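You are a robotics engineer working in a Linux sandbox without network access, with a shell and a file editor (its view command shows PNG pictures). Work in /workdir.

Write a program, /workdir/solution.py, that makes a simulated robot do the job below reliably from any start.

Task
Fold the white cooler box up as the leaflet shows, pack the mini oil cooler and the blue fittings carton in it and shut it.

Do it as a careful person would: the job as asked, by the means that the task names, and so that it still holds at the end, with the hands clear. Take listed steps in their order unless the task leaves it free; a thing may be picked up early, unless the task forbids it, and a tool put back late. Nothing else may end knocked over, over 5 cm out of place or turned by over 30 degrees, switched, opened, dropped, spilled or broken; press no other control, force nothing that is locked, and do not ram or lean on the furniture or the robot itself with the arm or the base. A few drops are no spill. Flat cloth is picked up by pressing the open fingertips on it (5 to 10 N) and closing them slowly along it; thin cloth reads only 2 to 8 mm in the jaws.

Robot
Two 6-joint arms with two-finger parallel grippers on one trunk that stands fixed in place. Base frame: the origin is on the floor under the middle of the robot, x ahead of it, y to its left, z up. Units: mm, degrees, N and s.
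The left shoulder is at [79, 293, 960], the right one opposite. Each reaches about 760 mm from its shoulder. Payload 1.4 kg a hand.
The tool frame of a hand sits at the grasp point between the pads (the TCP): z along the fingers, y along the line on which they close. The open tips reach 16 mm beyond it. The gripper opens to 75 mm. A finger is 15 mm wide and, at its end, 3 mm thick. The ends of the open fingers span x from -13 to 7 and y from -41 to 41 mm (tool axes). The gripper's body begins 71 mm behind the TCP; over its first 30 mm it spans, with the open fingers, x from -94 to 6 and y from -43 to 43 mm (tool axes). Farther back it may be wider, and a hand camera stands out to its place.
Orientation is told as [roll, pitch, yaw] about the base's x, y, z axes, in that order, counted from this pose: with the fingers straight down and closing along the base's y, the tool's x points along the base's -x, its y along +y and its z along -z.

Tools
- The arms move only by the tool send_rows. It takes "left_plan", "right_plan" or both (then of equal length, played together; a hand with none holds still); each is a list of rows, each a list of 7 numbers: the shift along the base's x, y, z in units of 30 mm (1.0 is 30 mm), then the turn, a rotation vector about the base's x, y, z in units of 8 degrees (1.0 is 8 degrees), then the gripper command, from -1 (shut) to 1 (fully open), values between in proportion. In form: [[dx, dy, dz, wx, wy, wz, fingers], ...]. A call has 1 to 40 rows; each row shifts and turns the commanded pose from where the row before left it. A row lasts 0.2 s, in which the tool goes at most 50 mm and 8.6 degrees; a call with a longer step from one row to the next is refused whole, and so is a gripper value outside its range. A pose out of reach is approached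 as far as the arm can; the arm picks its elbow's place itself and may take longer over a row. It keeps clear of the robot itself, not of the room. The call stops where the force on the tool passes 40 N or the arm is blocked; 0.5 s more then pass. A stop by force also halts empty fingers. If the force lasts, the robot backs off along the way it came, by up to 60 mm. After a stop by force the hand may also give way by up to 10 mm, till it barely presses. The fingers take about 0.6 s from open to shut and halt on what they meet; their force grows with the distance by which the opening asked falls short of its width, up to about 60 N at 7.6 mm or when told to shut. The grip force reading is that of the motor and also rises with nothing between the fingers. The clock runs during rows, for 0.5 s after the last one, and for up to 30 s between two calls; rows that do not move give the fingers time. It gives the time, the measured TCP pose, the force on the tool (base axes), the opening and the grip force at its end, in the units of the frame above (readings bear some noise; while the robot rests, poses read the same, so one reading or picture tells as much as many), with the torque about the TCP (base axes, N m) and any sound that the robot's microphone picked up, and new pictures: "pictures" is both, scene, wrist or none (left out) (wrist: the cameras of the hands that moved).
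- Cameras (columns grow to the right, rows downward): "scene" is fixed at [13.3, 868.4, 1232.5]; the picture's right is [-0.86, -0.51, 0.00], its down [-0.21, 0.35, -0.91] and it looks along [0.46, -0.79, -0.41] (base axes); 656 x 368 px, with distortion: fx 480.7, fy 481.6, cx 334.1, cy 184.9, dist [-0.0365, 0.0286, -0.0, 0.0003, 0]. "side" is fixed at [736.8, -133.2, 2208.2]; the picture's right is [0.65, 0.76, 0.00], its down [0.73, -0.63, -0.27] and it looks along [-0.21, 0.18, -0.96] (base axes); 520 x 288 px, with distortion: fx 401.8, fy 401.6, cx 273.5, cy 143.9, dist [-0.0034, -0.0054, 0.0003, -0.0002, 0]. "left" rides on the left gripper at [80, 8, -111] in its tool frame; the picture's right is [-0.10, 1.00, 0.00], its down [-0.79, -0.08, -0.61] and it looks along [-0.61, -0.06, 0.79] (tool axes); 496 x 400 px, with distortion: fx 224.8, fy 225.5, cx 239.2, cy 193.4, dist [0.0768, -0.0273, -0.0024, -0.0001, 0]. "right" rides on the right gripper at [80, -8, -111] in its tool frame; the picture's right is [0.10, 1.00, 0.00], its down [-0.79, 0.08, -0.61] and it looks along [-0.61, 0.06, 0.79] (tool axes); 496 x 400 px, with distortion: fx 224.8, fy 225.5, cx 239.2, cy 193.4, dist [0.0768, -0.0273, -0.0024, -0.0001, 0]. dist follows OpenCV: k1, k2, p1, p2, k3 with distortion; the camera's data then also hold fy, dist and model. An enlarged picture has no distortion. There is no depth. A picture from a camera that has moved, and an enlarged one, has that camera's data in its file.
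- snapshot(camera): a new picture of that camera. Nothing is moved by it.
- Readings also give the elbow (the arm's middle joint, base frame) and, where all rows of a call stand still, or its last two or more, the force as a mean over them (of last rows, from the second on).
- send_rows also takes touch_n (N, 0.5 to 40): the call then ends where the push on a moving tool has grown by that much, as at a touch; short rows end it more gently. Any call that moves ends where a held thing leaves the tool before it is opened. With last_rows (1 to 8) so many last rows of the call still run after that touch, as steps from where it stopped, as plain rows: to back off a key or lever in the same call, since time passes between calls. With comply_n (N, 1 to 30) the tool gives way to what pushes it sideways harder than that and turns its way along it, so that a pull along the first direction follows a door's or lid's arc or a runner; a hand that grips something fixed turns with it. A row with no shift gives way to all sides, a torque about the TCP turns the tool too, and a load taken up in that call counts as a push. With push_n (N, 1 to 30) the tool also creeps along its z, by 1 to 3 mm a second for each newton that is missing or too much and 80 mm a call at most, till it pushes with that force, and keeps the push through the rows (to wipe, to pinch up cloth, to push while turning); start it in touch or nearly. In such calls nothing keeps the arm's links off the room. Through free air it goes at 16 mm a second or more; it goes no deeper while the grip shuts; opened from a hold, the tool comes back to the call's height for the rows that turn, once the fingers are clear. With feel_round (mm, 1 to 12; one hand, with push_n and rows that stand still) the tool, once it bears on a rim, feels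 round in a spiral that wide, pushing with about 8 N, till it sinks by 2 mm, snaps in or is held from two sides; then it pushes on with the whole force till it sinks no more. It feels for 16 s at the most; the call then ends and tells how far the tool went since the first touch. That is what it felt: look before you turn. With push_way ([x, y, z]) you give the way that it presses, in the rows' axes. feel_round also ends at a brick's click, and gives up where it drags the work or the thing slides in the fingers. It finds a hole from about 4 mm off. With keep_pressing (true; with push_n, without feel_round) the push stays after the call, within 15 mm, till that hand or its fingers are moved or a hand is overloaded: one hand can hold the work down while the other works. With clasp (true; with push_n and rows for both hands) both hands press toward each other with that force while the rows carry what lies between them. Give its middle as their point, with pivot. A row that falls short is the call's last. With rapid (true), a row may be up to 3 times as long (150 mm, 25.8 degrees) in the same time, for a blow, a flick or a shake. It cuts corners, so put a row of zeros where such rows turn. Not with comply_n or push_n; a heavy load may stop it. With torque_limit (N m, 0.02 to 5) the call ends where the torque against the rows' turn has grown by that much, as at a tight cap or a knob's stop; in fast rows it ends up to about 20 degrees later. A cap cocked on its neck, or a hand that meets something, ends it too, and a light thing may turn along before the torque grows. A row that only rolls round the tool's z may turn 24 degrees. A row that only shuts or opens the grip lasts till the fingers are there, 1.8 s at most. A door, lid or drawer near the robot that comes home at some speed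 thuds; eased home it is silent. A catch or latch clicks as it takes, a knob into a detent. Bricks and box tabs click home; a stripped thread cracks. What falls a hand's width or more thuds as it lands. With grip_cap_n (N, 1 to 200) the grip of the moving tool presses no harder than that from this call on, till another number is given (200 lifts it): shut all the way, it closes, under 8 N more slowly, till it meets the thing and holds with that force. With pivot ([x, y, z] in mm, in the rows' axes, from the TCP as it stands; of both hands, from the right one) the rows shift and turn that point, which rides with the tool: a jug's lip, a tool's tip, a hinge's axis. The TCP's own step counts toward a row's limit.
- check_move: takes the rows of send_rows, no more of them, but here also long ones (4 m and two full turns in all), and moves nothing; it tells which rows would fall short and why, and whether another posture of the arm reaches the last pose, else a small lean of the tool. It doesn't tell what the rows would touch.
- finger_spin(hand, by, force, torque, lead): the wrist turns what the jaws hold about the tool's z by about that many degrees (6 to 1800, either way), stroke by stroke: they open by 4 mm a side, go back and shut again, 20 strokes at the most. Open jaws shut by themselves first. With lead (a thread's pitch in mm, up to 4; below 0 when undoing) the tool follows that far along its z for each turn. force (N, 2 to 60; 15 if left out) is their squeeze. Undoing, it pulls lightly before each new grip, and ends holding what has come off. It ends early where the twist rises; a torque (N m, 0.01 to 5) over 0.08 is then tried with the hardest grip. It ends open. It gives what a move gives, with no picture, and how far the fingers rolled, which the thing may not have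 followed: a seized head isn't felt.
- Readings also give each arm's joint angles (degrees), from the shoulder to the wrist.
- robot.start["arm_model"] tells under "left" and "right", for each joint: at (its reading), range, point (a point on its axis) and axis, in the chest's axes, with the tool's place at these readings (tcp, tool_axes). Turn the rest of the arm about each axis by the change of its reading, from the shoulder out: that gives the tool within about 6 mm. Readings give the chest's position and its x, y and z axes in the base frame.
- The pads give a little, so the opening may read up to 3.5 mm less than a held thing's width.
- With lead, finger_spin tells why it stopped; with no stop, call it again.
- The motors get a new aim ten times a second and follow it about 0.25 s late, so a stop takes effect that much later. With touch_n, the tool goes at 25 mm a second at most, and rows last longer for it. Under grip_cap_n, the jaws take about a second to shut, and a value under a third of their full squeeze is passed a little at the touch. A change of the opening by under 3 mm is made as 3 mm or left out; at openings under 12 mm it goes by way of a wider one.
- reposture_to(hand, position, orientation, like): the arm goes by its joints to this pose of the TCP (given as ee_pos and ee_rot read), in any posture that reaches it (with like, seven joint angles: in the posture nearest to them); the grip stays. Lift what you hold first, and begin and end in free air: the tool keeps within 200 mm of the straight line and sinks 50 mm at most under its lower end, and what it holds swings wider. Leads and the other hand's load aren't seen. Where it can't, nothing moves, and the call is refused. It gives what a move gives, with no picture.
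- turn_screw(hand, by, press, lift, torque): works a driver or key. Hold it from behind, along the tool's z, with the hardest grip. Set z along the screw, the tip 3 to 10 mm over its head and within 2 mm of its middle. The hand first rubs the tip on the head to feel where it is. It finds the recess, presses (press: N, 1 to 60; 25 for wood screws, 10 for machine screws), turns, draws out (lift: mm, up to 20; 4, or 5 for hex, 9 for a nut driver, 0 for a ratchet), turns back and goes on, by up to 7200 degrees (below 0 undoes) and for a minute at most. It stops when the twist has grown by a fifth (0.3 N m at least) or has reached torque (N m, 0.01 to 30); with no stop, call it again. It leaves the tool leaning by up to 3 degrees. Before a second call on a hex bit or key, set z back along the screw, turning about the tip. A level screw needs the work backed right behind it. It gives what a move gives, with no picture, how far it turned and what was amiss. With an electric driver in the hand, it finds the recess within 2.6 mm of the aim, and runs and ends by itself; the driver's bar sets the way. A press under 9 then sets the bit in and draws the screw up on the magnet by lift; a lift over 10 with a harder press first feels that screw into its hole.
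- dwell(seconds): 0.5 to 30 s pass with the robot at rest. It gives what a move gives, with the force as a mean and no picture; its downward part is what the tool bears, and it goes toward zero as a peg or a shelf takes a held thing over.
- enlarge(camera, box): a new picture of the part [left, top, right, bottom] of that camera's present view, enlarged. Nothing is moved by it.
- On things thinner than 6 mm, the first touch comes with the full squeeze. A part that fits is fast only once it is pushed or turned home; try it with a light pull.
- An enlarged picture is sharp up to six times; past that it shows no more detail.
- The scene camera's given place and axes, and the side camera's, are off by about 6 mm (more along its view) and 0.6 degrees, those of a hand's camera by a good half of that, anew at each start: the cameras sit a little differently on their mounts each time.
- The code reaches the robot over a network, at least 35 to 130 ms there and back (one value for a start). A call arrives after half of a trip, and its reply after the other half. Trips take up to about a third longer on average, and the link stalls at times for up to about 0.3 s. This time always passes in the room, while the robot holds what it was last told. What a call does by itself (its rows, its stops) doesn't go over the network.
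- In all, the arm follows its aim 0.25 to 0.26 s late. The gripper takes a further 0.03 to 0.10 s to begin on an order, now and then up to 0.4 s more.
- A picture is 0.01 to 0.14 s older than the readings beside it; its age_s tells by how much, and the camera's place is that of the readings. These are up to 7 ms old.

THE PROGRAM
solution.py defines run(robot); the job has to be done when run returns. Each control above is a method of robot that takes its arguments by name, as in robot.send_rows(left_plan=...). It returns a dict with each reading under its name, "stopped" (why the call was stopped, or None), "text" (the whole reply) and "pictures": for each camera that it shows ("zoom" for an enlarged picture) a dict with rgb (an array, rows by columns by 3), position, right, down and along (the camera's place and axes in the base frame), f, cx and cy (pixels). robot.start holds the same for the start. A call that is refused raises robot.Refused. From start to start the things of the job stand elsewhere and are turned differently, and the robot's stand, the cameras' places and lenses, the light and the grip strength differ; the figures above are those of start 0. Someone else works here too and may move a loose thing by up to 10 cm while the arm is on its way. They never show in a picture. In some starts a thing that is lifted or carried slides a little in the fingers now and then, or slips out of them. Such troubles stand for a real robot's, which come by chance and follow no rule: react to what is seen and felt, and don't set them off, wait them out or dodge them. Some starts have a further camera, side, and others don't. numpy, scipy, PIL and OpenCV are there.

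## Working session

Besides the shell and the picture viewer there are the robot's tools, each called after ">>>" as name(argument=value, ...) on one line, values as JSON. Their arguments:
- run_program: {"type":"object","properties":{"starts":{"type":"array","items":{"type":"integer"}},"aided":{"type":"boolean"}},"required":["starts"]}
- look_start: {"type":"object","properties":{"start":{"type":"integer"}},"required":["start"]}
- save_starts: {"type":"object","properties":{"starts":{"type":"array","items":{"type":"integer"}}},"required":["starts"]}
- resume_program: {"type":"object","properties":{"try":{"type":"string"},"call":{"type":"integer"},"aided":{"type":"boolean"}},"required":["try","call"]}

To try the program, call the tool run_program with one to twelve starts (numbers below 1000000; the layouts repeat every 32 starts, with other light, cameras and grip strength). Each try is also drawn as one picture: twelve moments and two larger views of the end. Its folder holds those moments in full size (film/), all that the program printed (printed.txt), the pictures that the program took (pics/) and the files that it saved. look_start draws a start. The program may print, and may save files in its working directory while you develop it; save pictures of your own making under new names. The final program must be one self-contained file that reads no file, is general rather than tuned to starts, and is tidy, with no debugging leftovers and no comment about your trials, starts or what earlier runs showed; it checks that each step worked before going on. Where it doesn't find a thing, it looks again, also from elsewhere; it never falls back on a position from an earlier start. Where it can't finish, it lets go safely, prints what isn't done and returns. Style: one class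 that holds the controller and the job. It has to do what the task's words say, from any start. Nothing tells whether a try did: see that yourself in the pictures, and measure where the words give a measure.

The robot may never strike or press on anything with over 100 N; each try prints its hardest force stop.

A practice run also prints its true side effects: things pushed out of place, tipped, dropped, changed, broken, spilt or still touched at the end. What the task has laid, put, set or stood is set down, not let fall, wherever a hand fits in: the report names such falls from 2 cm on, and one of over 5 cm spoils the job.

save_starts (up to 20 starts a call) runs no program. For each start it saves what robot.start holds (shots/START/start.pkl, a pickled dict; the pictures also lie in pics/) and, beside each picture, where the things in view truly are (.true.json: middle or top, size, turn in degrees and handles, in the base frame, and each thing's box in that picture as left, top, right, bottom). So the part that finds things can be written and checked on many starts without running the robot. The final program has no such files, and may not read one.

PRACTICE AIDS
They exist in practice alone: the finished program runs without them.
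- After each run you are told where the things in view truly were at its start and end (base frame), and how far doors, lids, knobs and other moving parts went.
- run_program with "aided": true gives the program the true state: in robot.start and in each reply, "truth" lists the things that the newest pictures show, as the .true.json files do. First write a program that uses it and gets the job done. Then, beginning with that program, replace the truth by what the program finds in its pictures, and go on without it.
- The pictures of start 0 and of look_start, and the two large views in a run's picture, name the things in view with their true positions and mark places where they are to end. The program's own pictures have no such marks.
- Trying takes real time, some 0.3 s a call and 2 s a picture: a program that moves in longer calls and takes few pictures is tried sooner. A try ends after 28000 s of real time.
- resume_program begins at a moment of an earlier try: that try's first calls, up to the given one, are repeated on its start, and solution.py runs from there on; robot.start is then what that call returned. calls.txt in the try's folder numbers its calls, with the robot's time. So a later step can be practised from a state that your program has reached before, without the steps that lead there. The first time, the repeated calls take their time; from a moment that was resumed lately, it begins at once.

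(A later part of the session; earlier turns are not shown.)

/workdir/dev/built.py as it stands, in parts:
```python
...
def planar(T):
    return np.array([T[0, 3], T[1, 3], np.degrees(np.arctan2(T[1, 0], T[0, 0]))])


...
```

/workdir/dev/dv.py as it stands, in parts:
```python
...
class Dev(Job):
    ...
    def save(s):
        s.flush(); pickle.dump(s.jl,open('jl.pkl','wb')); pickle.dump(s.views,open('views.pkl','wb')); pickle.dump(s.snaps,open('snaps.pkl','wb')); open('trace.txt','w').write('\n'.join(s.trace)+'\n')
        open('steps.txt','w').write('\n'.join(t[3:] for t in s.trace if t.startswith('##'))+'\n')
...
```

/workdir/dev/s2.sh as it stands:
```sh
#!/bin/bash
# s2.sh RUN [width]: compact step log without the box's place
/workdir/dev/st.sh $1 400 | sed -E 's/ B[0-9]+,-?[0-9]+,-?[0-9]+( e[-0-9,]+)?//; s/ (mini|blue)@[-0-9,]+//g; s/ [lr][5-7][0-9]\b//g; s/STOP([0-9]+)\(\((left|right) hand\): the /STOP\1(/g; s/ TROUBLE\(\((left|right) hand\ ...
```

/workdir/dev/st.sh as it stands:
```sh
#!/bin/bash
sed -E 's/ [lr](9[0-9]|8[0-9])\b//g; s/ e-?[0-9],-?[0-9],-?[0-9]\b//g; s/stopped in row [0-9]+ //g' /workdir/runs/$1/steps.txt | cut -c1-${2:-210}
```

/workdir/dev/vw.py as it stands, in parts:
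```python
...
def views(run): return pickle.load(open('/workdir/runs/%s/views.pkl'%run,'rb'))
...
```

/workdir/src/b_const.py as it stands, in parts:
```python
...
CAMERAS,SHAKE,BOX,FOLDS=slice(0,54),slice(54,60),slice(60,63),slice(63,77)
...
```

>>> run_program(starts=[20,21,22,23], aided=false)

```text
start 20: the program ran to its end; ended at 913 s after 630 calls; force stops 0; side effects: none; picture: runs/093_start20/film.png
truly, at the start (base frame, mm): white cooler box middle [336.0, 111.0, 741.0], turned 7.0 degrees; mini oil cooler middle [476.0, -82.0, 753.0], turned -166.0 degrees; white cooler box inside top [336.0, 112.0, 743.0], turned 7.0 degrees; blue fittings carton middle [331.0, -91.0, 753.0], turned 172.0 degrees; white cooler box back wall middle [324.0, 204.0, 741.0], turned to -0.0 degrees (shut 90.0, open 0.0); white cooler box right back ear middle [437.0, 218.0, 741.0], turned to 0.0 degrees (shut 90.0, open 0.0); white cooler box right side middle [449.0, 125.0, 741.0], turned to 0.0 degrees (shut 90.0, open 0.0); white cooler box lid middle [313.0, 293.0, 741.0], turned to 0.0 degrees (shut 90.0, open 0.0); white cooler box left back ear middle [211.0, 189.0, 741.0], turned to 0.0 degrees (shut 90.0, open 0.0); white cooler box front wall middle [348.0, 17.0, 741.0], turned to -0.0 degrees (shut 90.0, open 0.0); white cooler box left side middle [223.0, 96.0, 741.0], turned to 0.0 degrees (shut 90.0, open 0.0); white cooler box right lid wing middle [416.0, 308.0, 741.0], turned to 0.0 degrees (shut 90.0, open 0.0); white cooler box right front ear middle [461.0, 29.0, 741.0], turned to -0.0 degrees (shut 90.0, open 0.0); white cooler box wall top middle [351.0, -8.0, 741.0], turned to -0.0 degrees (shut 90.0, open 0.0);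 white cooler box left lid wing middle [210.0, 282.0, 741.0], turned to 0.0 degrees (shut 90.0, open 0.0); white cooler box inner wall middle [354.0, -34.0, 741.0], turned to 0.0 degrees (shut 90.0, open 0.0)
truly, at the end (base frame, mm): white cooler box middle [405.0, 54.0, 741.0], turned 11.0 degrees; mini oil cooler middle [408.0, 82.0, 756.0], turned -169.0 degrees; white cooler box inside top [404.0, 55.0, 743.0], turned 11.0 degrees; blue fittings carton middle [395.0, 24.0, 756.0], turned -169.0 degrees; white cooler box left back ear middle [327.0, 108.0, 764.0], turned to 89.5 degrees (shut 90.0, open 0.0); white cooler box back wall middle [391.0, 125.0, 764.0], turned to 87.4 degrees (shut 90.0, open 0.0); white cooler box lid middle [403.0, 61.0, 783.0], turned to 95.4 degrees (shut 90.0, open 0.0); white cooler box left lid wing middle [320.0, 42.0, 766.0], turned to 95.8 degrees (shut 90.0, open 0.0); white cooler box left side middle [315.0, 36.0, 764.0], turned to 89.7 degrees (shut 90.0, open 0.0); white cooler box right back ear middle [456.0, 134.0, 764.0], turned to 89.5 degrees (shut 90.0, open 0.0); white cooler box left front ear middle [356.0, -26.0, 764.0], turned to 89.6 degrees (shut 90.0, open 0.0); white cooler box wall top middle [418.0, -14.0, 787.0], turned to 89.4 degrees (shut 90.0, open 0.0); white cooler box front wall middle [419.0, -17.0, 764.0], turned to 89.3 degrees (shut 90.0, open 0.0); white cooler box inner wall middle [417.0, -10.0, 764.0], turned to 89.7 degrees (shut 90.0, open 0.0); white cooler box right lid wing middle [488.0, 75.0, 766.0], turned to 93.3 degrees (shut 90.0, open 0.0); white cooler box lid flap middle [416.0, -5.0, 762.0], turned to 84.2 degrees (shut 90.0, open 0.0)
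truly, parts that move: white cooler box back wall turns from 90 (shut) to 0 (open) degrees: -0 at the start, -1.4 to 90.6 on the way, 87.4 at the end; white cooler box right back ear turns from 90 (shut) to 0 (open) degrees: 0 at the start, -16.1 to 149.6 on the way, 89.5 at the end; white cooler box right side turns from 90 (shut) to 0 (open) degrees: 0 at the start, 0 to 143.3 on the way, 89.7 at the end; white cooler box lid turns from 90 (shut) to 0 (open) degrees: 0 at the start, -0.2 to 95.4 on the way, 95.4 at the end; white cooler box left back ear turns from 90 (shut) to 0 (open) degrees: 0 at the start, -23.9 to 152 on the way, 89.5 at the end; white cooler box front wall turns from 90 (shut) to 0 (open) degrees: -0 at the start, -0.4 to 90.6 on the way, 89.3 at the end; white cooler box left side turns from 90 (shut) to 0 (open) degrees: 0 at the start, 0 to 146.3 on the way, 89.7 at the end; white cooler box right lid wing turns from 90 (shut) to 0 (open) degrees: 0 at the start, 0 to 160.5 on the way, 93.3 at the end
 DONE t906 real 1760

start 21: the program ran to its end; ended at 911 s after 611 calls; force stops 0; side effects: none; picture: runs/093_start21/film.png
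truly, at the start (base frame, mm): white cooler box middle [445.0, 150.0, 741.0], turned -78.0 degrees; mini oil cooler middle [533.0, -165.0, 753.0], turned -134.0 degrees; white cooler box inside top [447.0, 150.0, 743.0], turned -78.0 degrees; blue fittings carton middle [485.0, -26.0, 753.0], turned 4.0 degrees; white cooler box inner wall middle [303.0, 120.0, 741.0], turned to -0.0 degrees (shut 90.0, open 0.0); white cooler box wall top middle [328.0, 125.0, 741.0], turned to -0.0 degrees (shut 90.0, open 0.0); white cooler box left front ear middle [327.0, 241.0, 741.0], turned to -0.0 degrees (shut 90.0, open 0.0); white cooler box front wall middle [353.0, 130.0, 741.0], turned to -0.0 degrees (shut 90.0, open 0.0); white cooler box left side middle [421.0, 262.0, 741.0], turned to 0.0 degrees (shut 90.0, open 0.0); white cooler box right front ear middle [374.0, 18.0, 741.0], turned to -0.0 degrees (shut 90.0, open 0.0); white cooler box right side middle [469.0, 38.0, 741.0], turned to 0.0 degrees (shut 90.0, open 0.0); white cooler box left back ear middle [513.0, 281.0, 741.0], turned to 0.0 degrees (shut 90.0, open 0.0); white cooler box back wall middle [537.0, 170.0, 741.0], turned to -0.0 degrees (shut 90.0, open 0.0); white cooler box right back ear middle [560.0, 58.0, 741.0], turned to 0.0 degrees (shut 90.0, open 0.0); white cooler box left lid wing middle [605.0, 290.0, 741.0], turned to 0.0 degrees (shut 90.0, open 0.0); white cooler box lid middle [624.0, 188.0, 741.0], turned to -0.0 degrees (shut 90.0, open 0.0)
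truly, at the end (base frame, mm): white cooler box middle [409.0, 56.0, 741.0], turned 11.0 degrees; mini oil cooler middle [399.0, 84.0, 756.0], turned -169.0 degrees; white cooler box inside top [408.0, 58.0, 743.0], turned 11.0 degrees; blue fittings carton middle [400.0, 30.0, 756.0], turned 12.0 degrees; white cooler box left back ear middle [331.0, 111.0, 764.0], turned to 89.5 degrees (shut 90.0, open 0.0); white cooler box back wall middle [395.0, 128.0, 764.0], turned to 87.4 degrees (shut 90.0, open 0.0); white cooler box lid middle [407.0, 63.0, 783.0], turned to 95.4 degrees (shut 90.0, open 0.0); white cooler box left lid wing middle [324.0, 45.0, 766.0], turned to 94.7 degrees (shut 90.0, open 0.0); white cooler box left side middle [319.0, 39.0, 764.0], turned to 89.7 degrees (shut 90.0, open 0.0); white cooler box right back ear middle [460.0, 136.0, 764.0], turned to 89.5 degrees (shut 90.0, open 0.0); white cooler box left front ear middle [360.0, -23.0, 764.0], turned to 89.6 degrees (shut 90.0, open 0.0); white cooler box wall top middle [422.0, -11.0, 787.0], turned to 89.0 degrees (shut 90.0, open 0.0); white cooler box right lid wing middle [492.0, 78.0, 766.0], turned to 94.1 degrees (shut 90.0, open 0.0); white cooler box front wall middle [423.0, -14.0, 764.0], turned to 89.3 degrees (shut 90.0, open 0.0); white cooler box inner wall middle [421.0, -7.0, 765.0], turned to 90.1 degrees (shut 90.0, open 0.0); white cooler box lid flap middle [420.0, -3.0, 762.0], turned to 84.2 degrees (shut 90.0, open 0.0)
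truly, parts that move: white cooler box inner wall turns from 90 (shut) to 0 (open) degrees: -0 at the start, -0 to 107 on the way, 90.1 at the end; white cooler box wall top turns from 90 (shut) to 0 (open) degrees: -0 at the start, -0 to 97.6 on the way, 89 at the end; white cooler box left front ear turns from 90 (shut) to 0 (open) degrees: -0 at the start, -27.8 to 151.3 on the way, 89.6 at the end; white cooler box front wall turns from 90 (shut) to 0 (open) degrees: -0 at the start, -0.3 to 90.6 on the way, 89.3 at the end; white cooler box left side turns from 90 (shut) to 0 (open) degrees: 0 at the start, 0 to 147.9 on the way, 89.7 at the end; white cooler box right front ear turns from 90 (shut) to 0 (open) degrees: -0 at the start, -77.3 to 145.4 on the way, 89.6 at the end; white cooler box right side turns from 90 (shut) to 0 (open) degrees: 0 at the start, -0.1 to 162.1 on the way, 89.7 at the end; white cooler box left back ear turns from 90 (shut) to 0 (open) degrees: 0 at the start, -27.8 to 150.9 on the way, 89.5 at the end
 DONE t904 real 1717

start 22: the program ran to its end; ended at 576 s after 362 calls; force stops 0; side effects: none; picture: runs/093_start22/film.png
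truly, at the start (base frame, mm): white cooler box middle [451.0, 31.0, 741.0], turned -28.0 degrees; mini oil cooler middle [328.0, -224.0, 753.0], turned -91.0 degrees; white cooler box inside top [452.0, 32.0, 743.0], turned -28.0 degrees; blue fittings carton middle [444.0, -234.0, 753.0], turned -139.0 degrees; folded blue t-shirt middle [382.0, 566.0, 769.0], turned -89.0 degrees; folded blue t-shirt middle [390.0, 557.0, 749.0], turned -91.0 degrees; white cooler box inner wall middle [382.0, -97.0, 741.0], turned to 0.0 degrees (shut 90.0, open 0.0); white cooler box left lid wing middle [447.0, 244.0, 741.0], turned to 0.0 degrees (shut 90.0, open 0.0); white cooler box wall top middle [394.0, -75.0, 741.0], turned to -0.0 degrees (shut 90.0, open 0.0); white cooler box front wall middle [407.0, -52.0, 741.0], turned to -0.0 degrees (shut 90.0, open 0.0); white cooler box right front ear middle [506.0, -108.0, 741.0], turned to -0.0 degrees (shut 90.0, open 0.0); white cooler box left front ear middle [305.0, -1.0, 741.0], turned to -0.0 degrees (shut 90.0, open 0.0); white cooler box lid flap middle [577.0, 267.0, 741.0], turned to 0.0 degrees (shut 90.0, open 0.0); white cooler box left back ear middle [395.0, 167.0, 741.0], turned to 0.0 degrees (shut 90.0, open 0.0); white cooler box lid middle [537.0, 193.0, 741.0], turned to 0.0 degrees (shut 90.0, open 0.0); white cooler box right side middle [552.0, -23.0, 741.0], turned to 0.0 degrees (shut 90.0, open 0.0)
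truly, at the end (base frame, mm): white cooler box middle [348.0, 32.0, 741.0], turned 8.0 degrees; mini oil cooler middle [336.0, 131.0, 767.0], turned -171.0 degrees; white cooler box inside top [347.0, 33.0, 743.0], turned 8.0 degrees; blue fittings carton middle [444.0, -234.0, 753.0], turned -139.0 degrees; white cooler box lid flap middle [311.0, 297.0, 742.0], turned to 0.1 degrees (shut 90.0, open 0.0); white cooler box right lid wing middle [425.0, 230.0, 742.0], turned to 0.3 degrees (shut 90.0, open 0.0); white cooler box lid middle [322.0, 213.0, 742.0], turned to 0.2 degrees (shut 90.0, open 0.0); white cooler box right back ear middle [403.0, 113.0, 763.0], turned to 79.8 degrees (shut 90.0, open 0.0); white cooler box back wall middle [335.0, 125.0, 741.0], turned to -0.0 degrees (shut 90.0, open 0.0); white cooler box left lid wing middle [219.0, 202.0, 742.0], turned to 0.2 degrees (shut 90.0, open 0.0); white cooler box left back ear middle [273.0, 93.0, 763.0], turned to 83.8 degrees (shut 90.0, open 0.0); white cooler box wall top middle [357.0, -36.0, 787.0], turned to 90.3 degrees (shut 90.0, open 0.0); white cooler box right side middle [438.0, 44.0, 764.0], turned to 91.7 degrees (shut 90.0, open 0.0); white cooler box front wall middle [358.0, -39.0, 764.0], turned to 89.4 degrees (shut 90.0, open 0.0); white cooler box left front ear middle [295.0, -45.0, 763.0], turned to 89.6 degrees (shut 90.0, open 0.0); white cooler box inner wall middle [357.0, -32.0, 764.0], turned to 88.8 degrees (shut 90.0, open 0.0)
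truly, parts that move: white cooler box inner wall turns from 90 (shut) to 0 (open) degrees: 0 at the start, 0 to 109.7 on the way, 88.8 at the end; white cooler box left lid wing turns from 90 (shut) to 0 (open) degrees: 0 at the start, 0 to 0.2 on the way, 0.2 at the end; white cooler box wall top turns from 90 (shut) to 0 (open) degrees: -0 at the start, -0 to 97.8 on the way, 90.3 at the end; white cooler box front wall turns from 90 (shut) to 0 (open) degrees: -0 at the start, -0.1 to 90.6 on the way, 89.4 at the end; white cooler box right front ear turns from 90 (shut) to 0 (open) degrees: -0 at the start, -26.4 to 149 on the way, 89.6 at the end; white cooler box left front ear turns from 90 (shut) to 0 (open) degrees: -0 at the start, -27.8 to 152.2 on the way, 89.6 at the end; white cooler box lid flap turns from 90 (shut) to 0 (open) degrees: 0 at the start, 0 to 0.1 on the way, 0.1 at the end; white cooler box left back ear turns from 90 (shut) to 0 (open) degrees: 0 at the start, -28 to 151.8 on the way, 83.8 at the end
i!380 LOST UNFINISHED Unfinished('find the mini oil cooler') t575 real 1066

start 23: the program ran to its end; ended at 329 s after 207 calls; force stops 0; side effects: none; picture: runs/093_start23/film.png
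truly, at the start (base frame, mm): white cooler box middle [411.0, 28.0, 741.0], turned 69.0 degrees; mini oil cooler middle [589.0, -207.0, 753.0], turned 173.0 degrees; white cooler box inside top [409.0, 28.0, 743.0], turned 69.0 degrees; blue fittings carton middle [391.0, -194.0, 753.0], turned 154.0 degrees; white cooler box back wall middle [323.0, 61.0, 741.0], turned to -0.0 degrees (shut 90.0, open 0.0); white cooler box right back ear middle [363.0, 168.0, 741.0], turned to 0.0 degrees (shut 90.0, open 0.0); white cooler box lid middle [239.0, 93.0, 741.0], turned to -0.0 degrees (shut 90.0, open 0.0); white cooler box right lid wing middle [274.0, 191.0, 741.0], turned to 0.0 degrees (shut 90.0, open 0.0); white cooler box right side middle [451.0, 135.0, 741.0], turned to -0.0 degrees (shut 90.0, open 0.0); white cooler box left back ear middle [283.0, -46.0, 741.0], turned to 0.0 degrees (shut 90.0, open 0.0); white cooler box lid flap middle [160.0, 123.0, 741.0], turned to -0.0 degrees (shut 90.0, open 0.0); white cooler box left lid wing middle [200.0, -3.0, 741.0], turned to 0.0 degrees (shut 90.0, open 0.0); white cooler box left side middle [370.0, -79.0, 741.0], turned to 0.0 degrees (shut 90.0, open 0.0); white cooler box left front ear middle [461.0, -113.0, 741.0], turned to 0.0 degrees (shut 90.0, open 0.0); white cooler box front wall middle [499.0, -6.0, 741.0], turned to -0.0 degrees (shut 90.0, open 0.0); white cooler box right front ear middle [542.0, 100.0, 741.0], turned to -0.0 degrees (shut 90.0, open 0.0)
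truly, at the end (base frame, mm): white cooler box middle [365.0, 9.0, 742.0], turned 7.0 degrees; mini oil cooler middle [524.0, -266.0, 753.0], turned -180.0 degrees; white cooler box inside top [365.0, 10.0, 743.0], turned 7.0 degrees; blue fittings carton middle [352.0, -267.0, 753.0], turned -180.0 degrees; white cooler box right front ear middle [437.0, -53.0, 765.0], turned to 85.5 degrees (shut 90.0, open 0.0); white cooler box lid middle [342.0, 191.0, 741.0], turned to 0.0 degrees (shut 90.0, open 0.0); white cooler box right side middle [456.0, 20.0, 764.0], turned to 88.6 degrees (shut 90.0, open 0.0); white cooler box front wall middle [377.0, -85.0, 742.0], turned to 0.1 degrees (shut 90.0, open 0.0); white cooler box wall top middle [380.0, -110.0, 742.0], turned to -0.1 degrees (shut 90.0, open 0.0); white cooler box lid flap middle [331.0, 274.0, 742.0], turned to 0.1 degrees (shut 90.0, open 0.0); white cooler box inner wall middle [383.0, -136.0, 742.0], turned to 0.1 degrees (shut 90.0, open 0.0); white cooler box back wall middle [353.0, 102.0, 742.0], turned to -0.0 degrees (shut 90.0, open 0.0); white cooler box right lid wing middle [444.0, 206.0, 742.0], turned to 0.4 degrees (shut 90.0, open 0.0); white cooler box left lid wing middle [238.0, 180.0, 742.0], turned to 0.2 degrees (shut 90.0, open 0.0); white cooler box right back ear middle [453.0, 113.0, 764.0], turned to -20.1 degrees (shut 90.0, open 0.0); white cooler box left back ear middle [257.0, 89.0, 763.0], turned to -7.4 degrees (shut 90.0, open 0.0)
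truly, parts that move: white cooler box back wall turns from 90 (shut) to 0 (open) degrees: -0 at the start, -0.3 to 0.8 on the way, -0 at the end; white cooler box right back ear turns from 90 (shut) to 0 (open) degrees: 0 at the start, -41.3 to 0.2 on the way, -20.1 at the end; white cooler box lid turns from 90 (shut) to 0 (open) degrees: -0 at the start, -0.1 to 0.1 on the way, 0 at the end; white cooler box right lid wing turns from 90 (shut) to 0 (open) degrees: 0 at the start, -0.2 to 0.4 on the way, 0.4 at the end; white cooler box right side turns from 90 (shut) to 0 (open) degrees: -0 at the start, -0.1 to 151.4 on the way, 88.6 at the end; white cooler box left back ear turns from 90 (shut) to 0 (open) degrees: 0 at the start, -18.4 to 0.2 on the way, -7.4 at the end; white cooler box lid flap turns from 90 (shut) to 0 (open) degrees: -0 at the start, -0.1 to 0.3 on the way, 0.1 at the end; white cooler box left lid wing turns from 90 (shut) to 0 (open) degrees: 0 at the start, 0 to 0.2 on the way, 0.2 at the end
>360,10,8 >360,10,8 UNFINISHED Unfinished('fold the ear LF') t329 real 625
```

```bash
cd /workdir; dev/s2.sh 093_start22 260 | tail -6; tail -42 runs/093_start22/trace.txt | cut -c1-200; echo; dev/s2.sh 093_start23 300
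```

```text
 hoistWT:R(0,0,1,15,75) r49 [246 t456]
 roll:R(20,0,-1) HEARD(click, click) DECIDE(89,79,100) [281 t508]
 seat:L(0,0,-1) [293 t528]
 shiftmin:R(0,-1,0,24) r26! mini!12 TROUBLE(things have moved) [296 t531]
 shiftmin:R(12,-1,0,24) r26 TROUBLE(things have moved) [299 t535]
 shiftmin:R(12,-1,0,24) r28 r28 r4! mini!15 mini!120 mini!15 mini!380 r0! mini!15 mini!380 mini!15 mini!380 mini!15 mini!380 LOST UNFINISHED Unfinished('find the mini oil cooler')
271 t494 l want 0,30,2 at -8,36,-2 F2,-2,-23 w0.0 r want 20,-61,22 at 22,-57,20 F1,2,-1 w8.5 |  B t0
272 t495 l want 0,30,2 at -8,36,-2 F1,-1,-21 w0.0 r want 20,-62,21 at 22,-57,18 F3,7,-5 w9.2 |  B t0
273 t497 l want 0,30,2 at -8,36,-2 F1,-2,-23 w0.0 r want 20,-63,20 at 22,-58,17 F3,10,-6 w11.4 |  B t0
274 t498 l want 0,30,2 at -8,36,-2 F2,-2,-23 w0.0 r want 20,-62,21 at 22,-57,19 F-2,2,-1 w9.4 |  B t0
275 t501 l want 0,30,2 at -8,37,-2 F2,-2,-22 w0.0 r want 20,-62,76 at 21,-61,75 F0,-0,-0 w31.7 |  B t0
276 t503 l want 0,30,106 at -1,30,104 F0,-1,2 w0.0 r want 20,-62,109 at 22,-61,107 F-0,0,2 w31.7 |  B t0
277 t508 l want -14,138,239 at -13,138,235 F1,0,1 w75.0 r want -64,-199,239 at -58,-196,242 F-2,-2,-0 w75.0 |  B t0
##  roll:R(20,0,-1) l81 r88 r65 HEARD(click, click) l96 r98 l90 r86 DECIDE(89,79,100) l91 r85 [281 t508]
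282 t518 l want -0,-69,72 at -2,-68,73 F1,-1,-1 w0.0 r want -38,-355,158 at -39,-356,159 F-0,0,-1 w75.0 |  B t0
284 t520 l want -0,-69,62 at -1,-69,61 F2,-2,-1 w0.0 |  B t0
285 t520 l want -0,-69,62 at 1,-68,61 F2,-2,-1 w0.0 |  B t0
286 t521 l want -0,-69,62 at -1,-70,60 F-1,0,-0 w0.0 |  B t0
288 t522 l want -0,-69,62 at -1,-69,60 F-2,0,0 w0.0 |  B t0
289 t523 l want -0,-69,62 at 1,-68,61 F-2,1,1 w0.0 |  B t0
290 t525 l want 0,-69,48 at 0,-65,45 F-1,0,-21 w0.0 |  B t0
292 t528 l want 0,-69,71 at -0,-67,69 F2,-0,0 w0.0 |  B t0
##  seat:L(0,0,-1) l65 l89 l91 [293 t528]
294 t531 l want 61,278,158 at 66,277,161 F-2,1,-0 w0.0 r want -104,-271,71 at -104,-271,72 F-0,0,-0 w72.0 |  B t0
##  shiftmin:R(0,-1,0,24) r26! mini!12 TROUBLE(things have moved) r81 [296 t531]
297 t535 l want 64,219,158 at 64,219,161 F-2,1,-1 w0.0 r want -81,-296,71 at -80,-297,73 F-0,0,-0 w72.0 |  B t0
##  shiftmin:R(12,-1,0,24) r26 TROUBLE(things have moved) r85 [299 t535]
300 t536 l want 66,224,158 at 64,225,161 F-1,-0,-0 w0.0 r want -64,-279,71 at -68,-282,69 F1,0,-0 w72.0 |  B t0
302 t538 r want -61,-267,44 at -62,-269,42 F-1,1,-2 w72.0 |  B t0
303 t539 r want -61,-267,44 at -63,-265,42 F-1,0,0 w72.0 |  B t0
304 t539 r want -61,-267,44 at -59,-266,45 F1,0,0 w72.0 |  B t0
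306 t541 r want -61,-268,44 at -59,-267,45 F1,-0,0 w72.0 |  B t0
307 t541 r want -61,-268,44 at -61,-267,44 F-1,-1,-0 w72.0 |  B t0
308 t543 r want -61,-268,8 at -62,-267,7 F0,1,0 w72.0 |  B t0
309 t546 r want -61,-268,8 at -63,-267,5 F-0,1,-1 w48.1 |  B t0
310 t547 r want -61,-268,78 at -63,-268,74 F1,0,3 w48.1 |  B t0
311 t549 r want -0,27,80 at -1,23,74 F2,3,2 w48.1 |  B t0
312 t550 r want -0,27,64 at 0,25,64 F-0,1,1 w48.1 |  B t0
313 t551 r want -0,27,64 at -2,27,61 F0,1,1 w48.1 |  B t0
314 t551 r want -0,27,64 at -0,26,61 F0,0,1 w48.0 |  B t0
315 t554 r want -0,27,10 at 5,36,46 F0,-0,-14 w47.9 |  B t0
316 t556 r want -0,27,60 at 0,30,58 F1,2,1 w53.8 |  B t0
317 t556 r want -0,27,71 at 1,28,69 F1,0,2 w53.8 |  B t0
319 t561 l want -12,84,239 at -10,83,239 F0,-1,0 w75.0 r want -65,-252,239 at -60,-250,244 F-2,-1,-1 w74.6 |  B t0
322 t568 l want -3,135,239 at -4,133,238 F-1,0,-1 w75.0 r want -55,-201,239 at -54,-198,241 F-1,-1,-2 w74.6 |  B t0
325 t572 l want 72,154,288 at 71,152,287 F2,-0,2 w75.0 r want 10,-242,288 at 11,-242,289 F1,0,-0 w74.6 |  B t0
328 t575 l want 66,246,228 at 65,247,227 F-2,1,-1 w75.0 r want -22,-327,228 at -20,-327,231 F-0,1,-1 w74.6 |  B t0
##  shiftmin:R(12,-1,0,24) r28 r28 r4! mini!15 mini!120 l79 r72 mini!15 mini!380 l89 r0! mini!15 mini!380 l87 r97 mini!15 mini!380 l98 r52 mini!15 mini!380 LOST UNFINISHED Unfinished('find the mini oi

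 ffl1 ffr1 edges 140,-305 [16 t14]
 >365,30,-55 >428,-20,-46 >428,-20,-46 shiftmin:R(24,-1,0,24) r0! r0! [36 t42]
 shiftblu:R(-12,-1,0,24) [54 t64]
 slid to 418,-9,31 [63 t76]
 slid to 425,-28,-9 [72 t92]
 slid to 428,-20,-46 [81 t106]
 nipLS:R(48,0,-1,50) [93 t126]
 turnLS:R(0,30,-1,15) [110 t175]
 >355,75,-50 carry:L(LS,20,0,-1) [124 t194]
 nipRS:R(48,0,1,50) STOP133(held thing lef) [135 t210]
 turnRS:R(0,-12,1,15) [153 t260]
 >360,10,8 carry:L(RS,20,0,1) [168 t286]
 earRF:R(0,1,0,152) [189 t329]
 >360,10,8 >360,10,8 >360,10,8 >360,10,8 >360,10,8 >360,10,8 >360,10,8 >360,10,8 >360,10,8 >360,10,8 UNFINISHED Unfinished('fold the ear LF')
```

View /workdir/runs/093_start22/film.png

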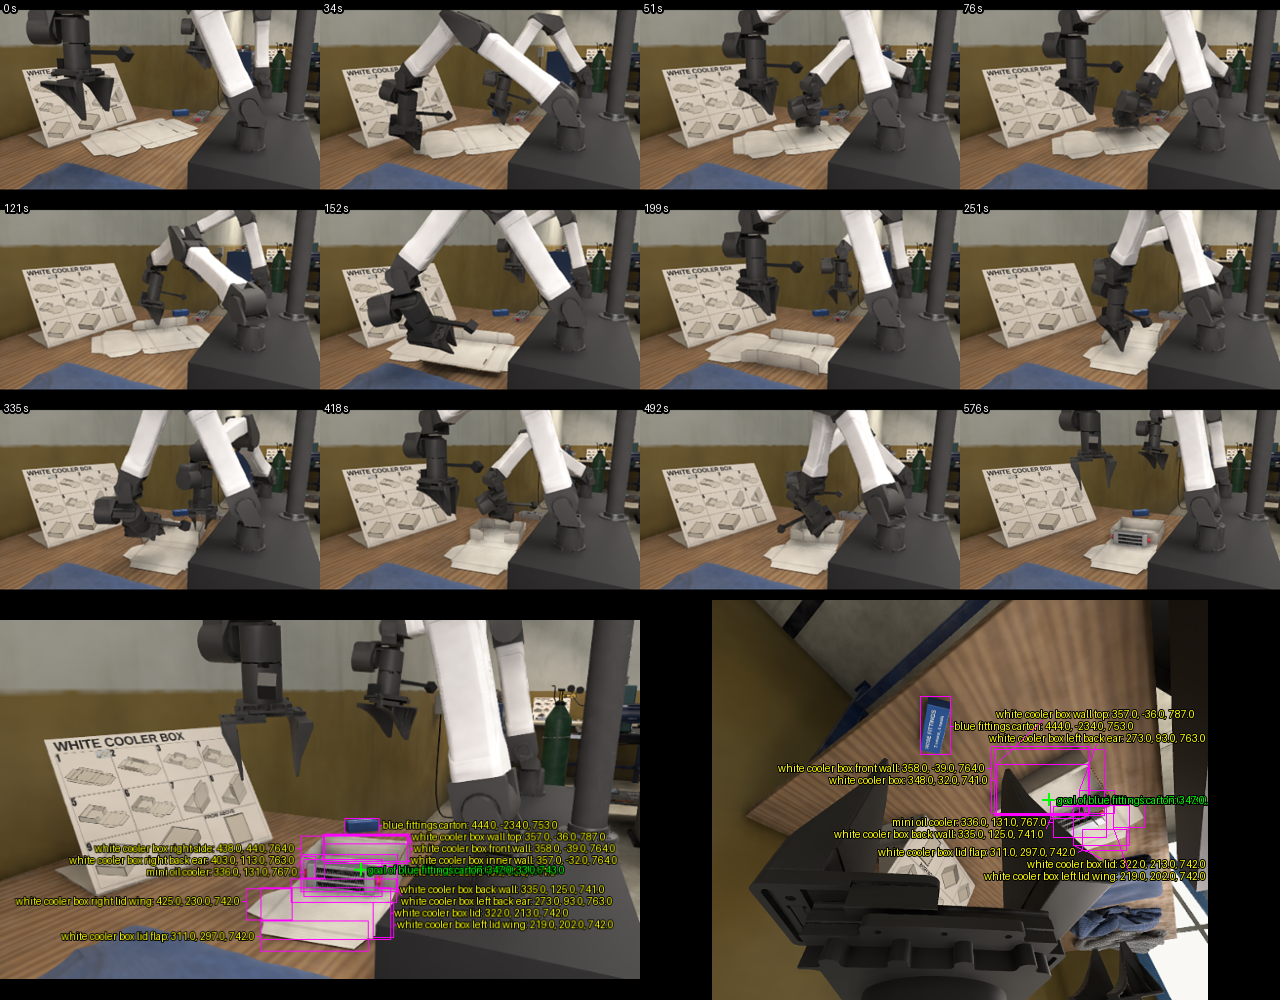

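```bash
cd /workdir; sed -n 172,212p src/g_steps.py | cut -c1-250; grep -n "def spot" -A32 src/d_see.py | cut -c1-250; grep -n "def check" -A12 src/*.py | cut -c1-250; ls runs/093_start22/pics | tail -32 | tr '\n' ' '; grep -E "^(31[0-9]|32[0-9]|33[0-9]|34[0-5]) " runs/093_start22/calls.txt | tr '\n' ';'
```

```text
        """One of the goods is taken by its long sides and set down at a goal, either way round."""
        start,width=s.goods[name],SIZE[name][1]; goal=goal@TF(rot(UP*end),ZERO); grasp=pose(UP*9,axes((tan(tilt),0,-1),(spin,0,0)))
        def key(T,z,width,**more): return Key(shift(UP*z)@T@grasp,width=width,**more)
        hold=partial(key,width=width,shut=True)
        return [key(start,36 if play>10 else 23,width+play),key(start,0,width+play,rows=4),hold(start,0,rows=5),hold(start,70,rows=3),hold(goal,70),hold(goal,54),
                hold(goal,4,rows=5),hold(goal,0,force=-2*UP,rows=3),key(goal,0,width+6,rows=2),key(goal,50,width+6,rows=4)]
    def shifts(s,name,goal):
        return variants(s.shift_keys,name,goal,tilt=spread(.2,12,24,36),spin=EITHER,end={0:0,180:0},play={10:0,7:5} if s.boxed(name) else{24:0,10:15}),[name,*filter(s.packed,SIZE)]
    def shift(s,name,goal):
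        hand,keys=s.begin(*s.shifts(name,goal),goods=[name]); s.missing.add(name); s.move(hand,keys[1]); s.move(hand,keys[2],grip_cap_n=25)
        if not 20<s.width(hand)<SIZE[name][1]+5: raise Trouble('the %s is not in the fingers'%name)
        s.load=hand; s.move(hand,keys[3]); s.goto({hand:keys[4]}); s.goods[name]=goal; s.move(hand,keys[5]); s.settle(hand)
        s.move(hand,*keys[6:8]); s.load=None; s.move(hand,*keys[8:],grip_cap_n=200)
    def drag_keys(s,name,way,along,lean,roll):
        """A fingertip presses on one of the goods and draws it along the table."""
        start=at(s.goods[name],(along*SIZE[name][0],0,26)); R=leaning('right',start,lean,roll); down=pressing(start,R,-12*UP); pull=down.force+7*unit(way)
        return [*touch_down(down),down.but(force=pull,rows=2),pressing(start+way,R,pull,rows=10),pressing(start+way,R,down.force,rows=3)]
    def drag(s,name,way):
        options=variants(s.drag_keys,name,way,along=spread(12,.3),lean={15:0,28:1,40:3,50:6},roll=spread(.02,45,90))
        pins=s.wall_pins if s.folds['BW']>5 else partial(s.pins_on,[(0,185),(50,185),(-50,185),(0,94)],18,[])
        hand,keys=s.begin(options,[name],pins if s.boxed(name) else None,[name]); s.missing.add(name); s.move(hand,*keys[1:]); s.goods[name]=shift(way)@s.goods[name]
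        s.move(hand,keys[-1].but(T=s.true_pose(hand),rows=2))
    def lift_keys(s,name,along,tilt,spin,share):
        """The lid is raised by one of its standing flaps; the hand turns by a share of the lid's angle."""
        point,out,axis=crease(name); start,top=s.folds['BW'],68; frame=lambda angle:s.box@panel(name,{**s.folds,'BW':angle}); R=frame(start)[:3,:3]@axes(-out+axis*tan(tilt),spin*axis)
        def key(angle,width,depth=16,pull=0,**more):
            cos,sin=cos_sin(angle)
            return Key(pose(at(frame(angle),point+out*(36.5-depth)+axis*along),rot(s.box_way(share*(angle-start),0,0))@R),s.box_way(0,-sin,cos)*pull,width,**more)
        grip=partial(key,width=3,shut=True); rest=.6*top-8
        return [key(start,26,-14),key(start,26,rows=3),grip(start,rows=5),*(grip(angle,pull=2,rows=2) for angle in np.linspace(start,top,5)[1:]),
                grip(rest,rows=3),key(rest,22,rows=2),key(rest,22,-14)]
    def lifts(s):
        options=variants(s.lift_keys,'TK',along=spread(.05,35),tilt=spread(.15,15,30),spin=EITHER,share={.72:0})
        for name,way in(('RW',1),('LW',-1)): options+=variants(s.lift_keys,name,along={0:0},tilt={0:0,-15*way:1.5},spin=EITHER,share={.15:.7,.4:2})
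        spots=[at(inv(s.box)@s.goods[name],(x*SIZE[name][0],0,26)) for x in(0,.25,-.25) for name in SIZE]
        return options,HINGE,partial(s.pins_on,spots,16,[cloud({**s.folds,'BW':70},['LID','TK','RW','LW'])])
    def lift(s):
        hand,keys=s.begin(*s.lifts()); s.expect(BW=26); s.move(hand,keys[1]); s.move(hand,*keys[2:7],grip_cap_n=20); s.call('dwell',seconds=3); s.move(hand,*keys[7:],grip_cap_n=200)
    def slant(s,lean,tilt,spin):
        """Tool axes that close across the box, with the fingers leaning towards its back."""
        cos,sin=cos_sin(lean); return axes(s.box_way(tan(tilt),sin,-cos),s.box_way(spin,0,0))
169:    def spot(s,name,views,radius):
170-        """Finds one of the goods within a radius of where it was; says whether it did."""
171-        colour,rate,probes=LOOKS[name]; was=s.goods.get(name,lying(480,0,0,TABLE)); best=(.5,None)
172-        for view in views:
173-            places=around(was,radius,4); tops=project(view.camera,at(inv(view.eye),places+UP*26)); places=places[sample(grown(view.votes[colour]>0,3).astype('f4'),tops)>0]
174-            if len(places):
175-                _,guess=hunt(view,probes,rate,places,was,90 if radius>30 else 20,4); best=max(best,hunt(view,probes,rate,around(guess,5,1),guess,5,1),key=lambda found:found[0])
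176-        if best[1] is not None: s.goods[name]=best[1]
177-        return best[1] is not None
178-    def chart(s,views):
179-        """Maps the table's near and right edges and whatever else stands on it."""
180-        seen=lambda colour:np.array([vote(view,colour,project(view.camera,at(inv(view.eye),CHART))) for view in views])
181-        free=(seen('wood').max(0)>0)|grown(box_footprint(s.box,s.folds)|footprint(*(outline_of(*thing) for thing in s.goods.items())),3)
182-        free=grown(~grown(~grown(free,1),4),3); free=~grown(~grown(free,4),4); labels=cv2.connectedComponents(free.astype('u1'))[1]; free=labels==np.bincount(labels[free]).argmax()
183-        s.edges=np.array([CHART[(free.sum(1)>25).argmax(),0,0],CHART[0,(free.sum(0)>25).argmax(),1]])
184-        s.blocked=~free&(CHART[...,:2]>s.edges+15).all(2); s.blocked=grown(~grown(~s.blocked,3),3); low=CHART[s.blocked&grown(free,2)][::3]
185-        leaflet=grown(~grown(~(s.blocked&(seen('card').max(0)>0)),3),3); foot=[CHART[column.argmax(),j] for j,column in enumerate(leaflet.T) if column.any() and j%3==0]
186-        s.furniture=np.vstack([low+UP*15,low+UP*42,*(np.reshape(foot,(-1,3))+(.45*z,0,z) for z in range(60,200,25))])
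src/h_job.py:25:    def check(s,*hands,goods=()):
src/h_job.py-26-        """Makes sure that the box, or else these goods, are still to be seen near where they were."""
src/h_job.py-27-        views=s.look(*hands,search=(0,0) if goods else(120,40))
src/h_job.py-28-        if not(all(s.spot(name,views,12) or s.spot(name,views,120) for name in goods) if goods else any(view.found for view in views)):
src/h_job.py-29-            s.missing.update(goods); raise Trouble('something is not where it was')
src/h_job.py-30-    def review(s):
src/h_job.py-31-        """Looks, from the lookouts too if need be, until it is known where things are and how the bent flaps stand."""
src/h_job.py-32-        with suppress(Trouble): s.rise()
src/h_job.py-33-        found=False
src/h_job.py-34-        if s.outcomes: next(s.lookouts()); s.decide([s.picture(hand) for hand in HANDS],s.outcomes); s.outcomes=[]
src/h_job.py-35-        for i,_ in enumerate(itertools.chain([None],s.lookouts())):
src/h_job.py-36-            views=s.look(*(h for h in HANDS if i or norm((s.key[h].T-PARK[h])[:2,3])>5)); found|=any(view.found for view in views)
src/h_job.py-37-            s.missing={name for name in s.missing if not(s.spot(name,views,15) or s.spot(name,views,380 if i else 120))}
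361_left.json 361_left.png 363_right.json 363_right.png 364_right.json 364_right.png 366_right.json 366_right.png 367_right.json 367_right.png 369_right.json 369_right.png 374_right.json 374_right.png 389_right.json 389_right.png 391_left.json 391_left.png 392_right.json 392_right.png 394_left.json 394_left.png 395_right.json 395_right.png 397_left.json 397_left.png 398_right.json 398_right.png 400_left.json 400_left.png 401_right.json 401_right.png 310 518.4 s send_rows;311 518.5 s snapshot;312 518.9 s check_move;313 519.7 s send_rows;314 520.5 s send_rows;315 521.3 s send_rows;316 521.3 s snapshot;317 521.7 s check_move;318 522.5 s send_rows;319 523.3 s send_rows;320 525.3 s send_rows;321 526.9 s dwell;322 528.1 s send_rows;323 528.2 s snapshot;324 531.4 s send_rows;325 531.5 s snapshot;326 532.1 s snapshot;327 534.9 s send_rows;328 535.0 s snapshot;329 535.4 s snapshot;330 536.5 s send_rows;331 536.6 s snapshot;332 537.0 s check_move;333 537.8 s send_rows;334 538.6 s send_rows;335 539.3 s send_rows;336 539.4 s snapshot;337 539.8 s check_move;338 540.6 s send_rows;339 541.3 s send_rows;340 542.8 s send_rows;341 545.6 s send_rows;342 546.8 s send_rows;343 549.0 s send_rows;344 549.8 s send_rows;345 550.6 s send_rows;
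```

```bash
cd /workdir; sed -n 1,110p src/h_job.py | cut -c1-260
```

```text
    # ---- Keeping track

    def look(s,*hands,search=(120,40)):
        """Takes a picture with each of these hands; gives the pictures, each of which tells whether it shows the box."""
        views=[s.picture(hand) for hand in hands]
        for view in views: view.found=s.fit(view,*search)
        return views
    def lookouts(s):
        """Takes the open hands to one lookout after another."""
        for poses in LOOKOUTS:
            with suppress(Trouble): s.rise(); s.goto({h:s.hover(h,Key(poses[h],width=75)) for h in HANDS})
            yield
    def survey(s):
        """Finds the blank, the goods and the free part of the table."""
        views,unfitted=[],HANDS
        for _ in s.lookouts():
            unfitted=[hand for hand in unfitted if not s.fit_fingers(hand)]
            for hand in HANDS: views+=s.look(hand,search=(120,40) if any(view.found for view in views) else(280,180))
        if not any(view.found for view in views): raise Unfinished('find the blank')
        for view in views: view.eye=s.eye(view,s.state)
        for name in SIZE:
            if not s.spot(name,views,380): raise Unfinished('find the '+name)
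        s.chart(views)
    def check(s,*hands,goods=()):
        """Makes sure that the box, or else these goods, are still to be seen near where they were."""
        views=s.look(*hands,search=(0,0) if goods else(120,40))
        if not(all(s.spot(name,views,12) or s.spot(name,views,120) for name in goods) if goods else any(view.found for view in views)):
            s.missing.update(goods); raise Trouble('something is not where it was')
    def review(s):
        """Looks, from the lookouts too if need be, until it is known where things are and how the bent flaps stand."""
        with suppress(Trouble): s.rise()
        found=False
        if s.outcomes: next(s.lookouts()); s.decide([s.picture(hand) for hand in HANDS],s.outcomes); s.outcomes=[]
        for i,_ in enumerate(itertools.chain([None],s.lookouts())):
            views=s.look(*(h for h in HANDS if i or norm((s.key[h].T-PARK[h])[:2,3])>5)); found|=any(view.found for view in views)
            s.missing={name for name in s.missing if not(s.spot(name,views,15) or s.spot(name,views,380 if i else 120))}
            if found and not s.missing and all(s.folds[name]<0 for name in s.unsure()): return
        if s.missing or not found: raise Unfinished('find the '+(min(s.missing) if found else 'box'))
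    def until(s,what,done,step,places=None,tries=8):
        """Repeats a step until what it is for is seen to be done. Where it has no room, the box is brought to another place."""
        for _ in range(tries):
            if done(): return
            try: step()
            except NoRoom:
                if places: s.bring(places); continue
            except Trouble: s.let_go()
            s.review()
        if not done(): raise Unfinished(what)

    # ---- Making room

    def swept(s,*stops):
        """The cells of the chart that the box covers on its way through these poses."""
        parts=[cloud(s.folds,[name]) for name in PANELS]; poses=[between(a,b,t) for a,b in zip((s.box,*stops),stops) for t in np.linspace(0,1,7)]
        return footprint(*(at(T,part) for T in poses for part in parts))
    def in_the_way(s,name,area): return not s.boxed(name) and(grown(footprint(outline_of(name,s.goods[name])),4)&area).any()
    def route(s,places):
        """The best of these places for the box, the stops on a way there that keeps off the furniture, and the room that this takes."""
        best=(np.inf,)
        for place,detour in itertools.product(places,((0,0,0),(-45,0,0),(-45,-45,0),(0,-45,0))):
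            goal=lying(*place); stops=[shift(detour)@between(s.box,goal,.5)]*any(detour)+[goal]; area=s.swept(*stops)
            cost=np.dot(apart(s.box@MIDDLE,goal@MIDDLE),(1,3))+2*norm(detour)+400*s.tried[place]+150*sum(s.in_the_way(name,area) for name in SIZE)
            cost+=5*(grown(area,4)&s.blocked).sum()+50*(area&s.blocked).sum()
            if cost<best[0]: best=(cost,place,stops,area)
        return best
    def clearings(s,name,area):
        """The places for one of the goods off an area of the chart, from the best on: their poses and outlines."""
        free=cv2.distanceTransform((~grown(area,5)&~grown(s.blocked,4)).astype('u1'),cv2.DIST_L2,3)*CELL; places=SPOTS[:,:3,3]
        outlines=rim(rectangle(*SIZE[name][:2]),25)@SPOTS[:,:3,:3].swapaxes(1,2)+places[:,None]; rows,columns,_=((outlines-CHART[0,0])/CELL).round().astype(int).T
        room=np.minimum(free[rows,columns].min(0),2.5*(outlines[...,:2]-s.edges-5).min((1,2))); reach=(places-SHOULDER['right'])*(1,1,0); way=norm(places-s.goods[name][:3,3])
        cost=.3*np.maximum(norm(reach),450)+.05*abs((reach*SPOTS[:,:3,1]).sum(1))+.05*way-np.minimum(room,40); best=[i for i in cost.argsort() if room[i]>0 and way[i]>30]
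        return SPOTS[best],outlines[best]
    def parkings(s,name,area):
        """Some of those clearings that are off the other of the goods and leave one for it too."""
        other,=set(SIZE)-{name}; taken=outline_of(other,s.goods[other])*(1,1,0)+UP*TABLE; left=s.clearings(other,area)[1][:150]
        def suits(outline):
            spare=distances(np.vstack(left),outline).reshape(len(left),-1).min(1).max() if len(left) and s.in_the_way(other,area) else 99
            return min(spare,distances(taken,outline).min())>30
        goals=list(itertools.islice((goal for goal,outline in zip(*s.clearings(name,area)) if suits(outline)),120))
        return goals[::1+len(goals)//30]
    def park(s,name,*areas):
        """Puts one of the goods down off an area; failing that, makes room for it or brings it to where it is easier to take."""
        other,=set(SIZE)-{name}
        for area in(*areas,s.swept(s.box)):
            goals=s.parkings(name,area); moves=[(name,goal) for goal in goals] or[(other,goal) for goal in s.parkings(other,area) if not s.boxed(other)]
            for move in moves:
                with suppress(NoRoom): return s.shift(*move)
        if not goals: raise NoRoom
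        s.drag(name,90*unit((goals[0]-s.goods[name])[:3,3]))
    def advance(s,goal):
        """Takes the box as far towards a goal as one hold allows."""
        flat=s.is_flat(); parts=1+int(np.divide(apart(s.box@MIDDLE,goal@MIDDLE),(170,42)).max()) if flat else 1
        for more in(1,2,4):
            with suppress(NoRoom): return(s.slide if flat else s.carry)(between(s.box,goal,1/parts/more))
        raise NoRoom
    def is_flat(s): return max(s.folds['RS'],s.folds['LS'])<60
    def lies_at(s,goal): return np.less(apart(s.box@MIDDLE,goal@MIDDLE),(24,6) if s.is_flat() else(12,3.5)).all()
    def bring(s,places):
        _,place,stops,area=s.route(places); s.tried[place]+=1
        for name in SIZE: s.until('move the %s aside'%name,lambda:not s.in_the_way(name,area),partial(s.park,name,area))
        for stop in stops: s.until('move the box',partial(s.lies_at,stop),partial(s.advance,stop),tries=9)

    # ---- The job

    def stand(s,name,least,places):
        s.until('fold the flap '+name,lambda:s.folds[name]>=least,lambda:s.nip(name) if s.folds[name]<15.5 else s.turn(name),places,tries=12)
    def is_in(s,ear):
        """An ear that sticks out over a wall's crease would jam that wall."""
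        return ear not in s.unsure() and s.folds[ear]>=84-1.5*s.tried[ear]
```

```bash
cd /workdir; cat > /tmp/t2.py <<'E'
import sys,pickle; sys.path.insert(0,'/workdir/dev')
from dv import *
from PIL import Image
S=pickle.load(open('runs/093_start22/snaps.pkl','rb'))
for n in sorted(S):
    if n in(16,293,296,299) or n<40: print(n,{k[:4]:planar(T) for k,T in S[n]['goods'].items()})
V=pickle.load(open('runs/093_start22/views.pkl','rb'))
for v in V:
    if 293<v['n']<320: print(v['n'],v['name'],{k[:4]:planar(T) for k,T in v['goods'].items()},v['after'][BOX],v['ok'])
ims=[Image.open('runs/093_start22/pics/%s_right.png'%n) for n in(363,364,366,369,374,389)]
M=Image.new('RGB',(496*3,800))
for i,im in enumerate(ims): M.paste(im,(i%3*496,i//3*400))
M.save('/tmp/m.png')
E
python3 /tmp/t2.py; grep -n "LOOKS" -B1 -A14 src/b_const.py | cut -c1-230 | head -60; grep -n "def hunt" -A14 src/*.py | cut -c1-230
```

```text
18 {'mini': array([ 325. , -220. ,  -92.5]), 'blue': array([ 439. , -230. ,   43.6])}
27 {'mini': array([ 325. , -220. ,  -92.5]), 'blue': array([ 439. , -230. ,   43.6])}
293 {'mini': array([ 290. , -248. ,   -0.8]), 'blue': array([ 439. , -230. ,   43.6])}
296 {'mini': array([ 307. , -212. ,   -0.8]), 'blue': array([ 439. , -230. ,   43.6])}
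299 {'mini': array([ 320., -197.,    0.]), 'blue': array([ 439. , -230. ,   43.6])}
295 right {'mini': array([ 290. , -248. ,   -0.8]), 'blue': array([ 439. , -230. ,   43.6])} [352.   35.7   8.7] False
296 right {'mini': array([ 307. , -212. ,   -0.8]), 'blue': array([ 439. , -230. ,   43.6])} [340.5  93.4   9. ] True
298 right {'mini': array([ 307. , -212. ,   -0.8]), 'blue': array([ 439. , -230. ,   43.6])} [340.2  89.8   8.9] True
299 right {'mini': array([ 320., -197.,    0.]), 'blue': array([ 439. , -230. ,   43.6])} [340.1  88.9   8.9] True
301 right {'mini': array([ 320., -197.,    0.]), 'blue': array([ 439. , -230. ,   43.6])} [340.   87.9   8.9] True
305 right {'mini': array([ 321. , -185. ,    2.5]), 'blue': array([ 439. , -230. ,   43.6])} [340.2  89.    8.9] True
318 right {'mini': array([335.9, 115.6,   8.9]), 'blue': array([ 439. , -230. ,   43.6])} [340.2  89.    8.9] False
38-def ring(length,width,z): return on_top((-27,-9,9,27),(-width,width),z)+on_top((-length,length),(-9,0,9),z)
39:LOOKS={COOLER:('dark',rate_cooler,np.array(on_top((-41,-20,0,20,41),(-13.5,0,13.5))+on_top((-25,25),(-21,-6.7,6.7,21))+on_top((-48,48),(-13.5,-4,0,4,13.5))+on_top((-66,66),(0,),17))),
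40-       CARTON:('blue',rate_carton,np.array(ring(38,15,26)+ring(42,19,26)+ring(42,19,0)))}
41-CELL=5
42-CHART=np.stack(np.meshgrid(np.arange(140,860.,CELL),np.arange(-480,640.,CELL),[TABLE],indexing='ij'),-1)[:,:,0]
43-SPOTS=np.array([lying(*place,TABLE) for place in itertools.product(range(280,680,15),range(-340,200,15),range(-60,120,30))])
44-def footprint(*parts):
45-    """The cells of the chart that the hulls of these sets of points cover."""
46-    mask=np.zeros(CHART.shape[:2],'u1')
47-    for points in parts: fill(mask,((points-CHART[0,0])/CELL)[:,1::-1])
48-    return mask>0
49-def box_footprint(box,folds): return footprint(*(at(box,cloud(folds,[n])) for n in PANELS))
50-def outline_of(name,T):
51-    """Points round and along the top of one of the goods."""
52-    length,width,height=SIZE[name]; return at(T,np.vstack([rim(rectangle(length,w),9) for w in(width,width/3)])+UP*height)
src/b_const.py:20:def hunt(view,probes,rate,places,guess,turn,step):
src/b_const.py-21-    """Tries a thing's probe points at these places, turned both ways from a guess; gives the best rating and pose."""
src/b_const.py-22-    best=(-np.inf,guess); seen=at(inv(view.eye),places).astype('f4')[:,None]; count=int(np.ceil(np.radians(turn)*norm(probes[:,:2]).max()/step))
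src/b_const.py-23-    for angle in np.linspace(-turn,turn,2*count+1):
src/b_const.py-24-        R=guess[:3,:3]@rot(UP*angle); rating=rate(view,project(view.camera,seen+(probes@R.T@view.eye[:3,:3]).astype('f4')))
src/b_const.py-25-        if rating.max()>best[0]: best=(rating.max(),TF(R,places[rating.argmax()]))
src/b_const.py-26-    return best
src/b_const.py-27-def vote(view,colour,pixels):
src/b_const.py-28-    """From -0.5 to 0.5 by how much the pixels have that colour; 0 where they are hidden."""
src/b_const.py-29-    return sample(view.votes[colour],pixels)
src/b_const.py-30-def on_top(xs,ys,z=26): return [(x,y,z) for x in xs for y in ys]
src/b_const.py-31-def rate_cooler(view,pixels):
src/b_const.py-32-    """Dark fins in a grey frame, between red caps."""
src/b_const.py-33-    fins,frame,caps=np.split(pixels,[15,33],1); mean=lambda colour,part:vote(view,colour,part).mean(1)
src/b_const.py-34-    return mean('dark',fins)-mean('dark',frame)+.4*mean('grey',frame)+.2*mean('red',caps)-.1
```

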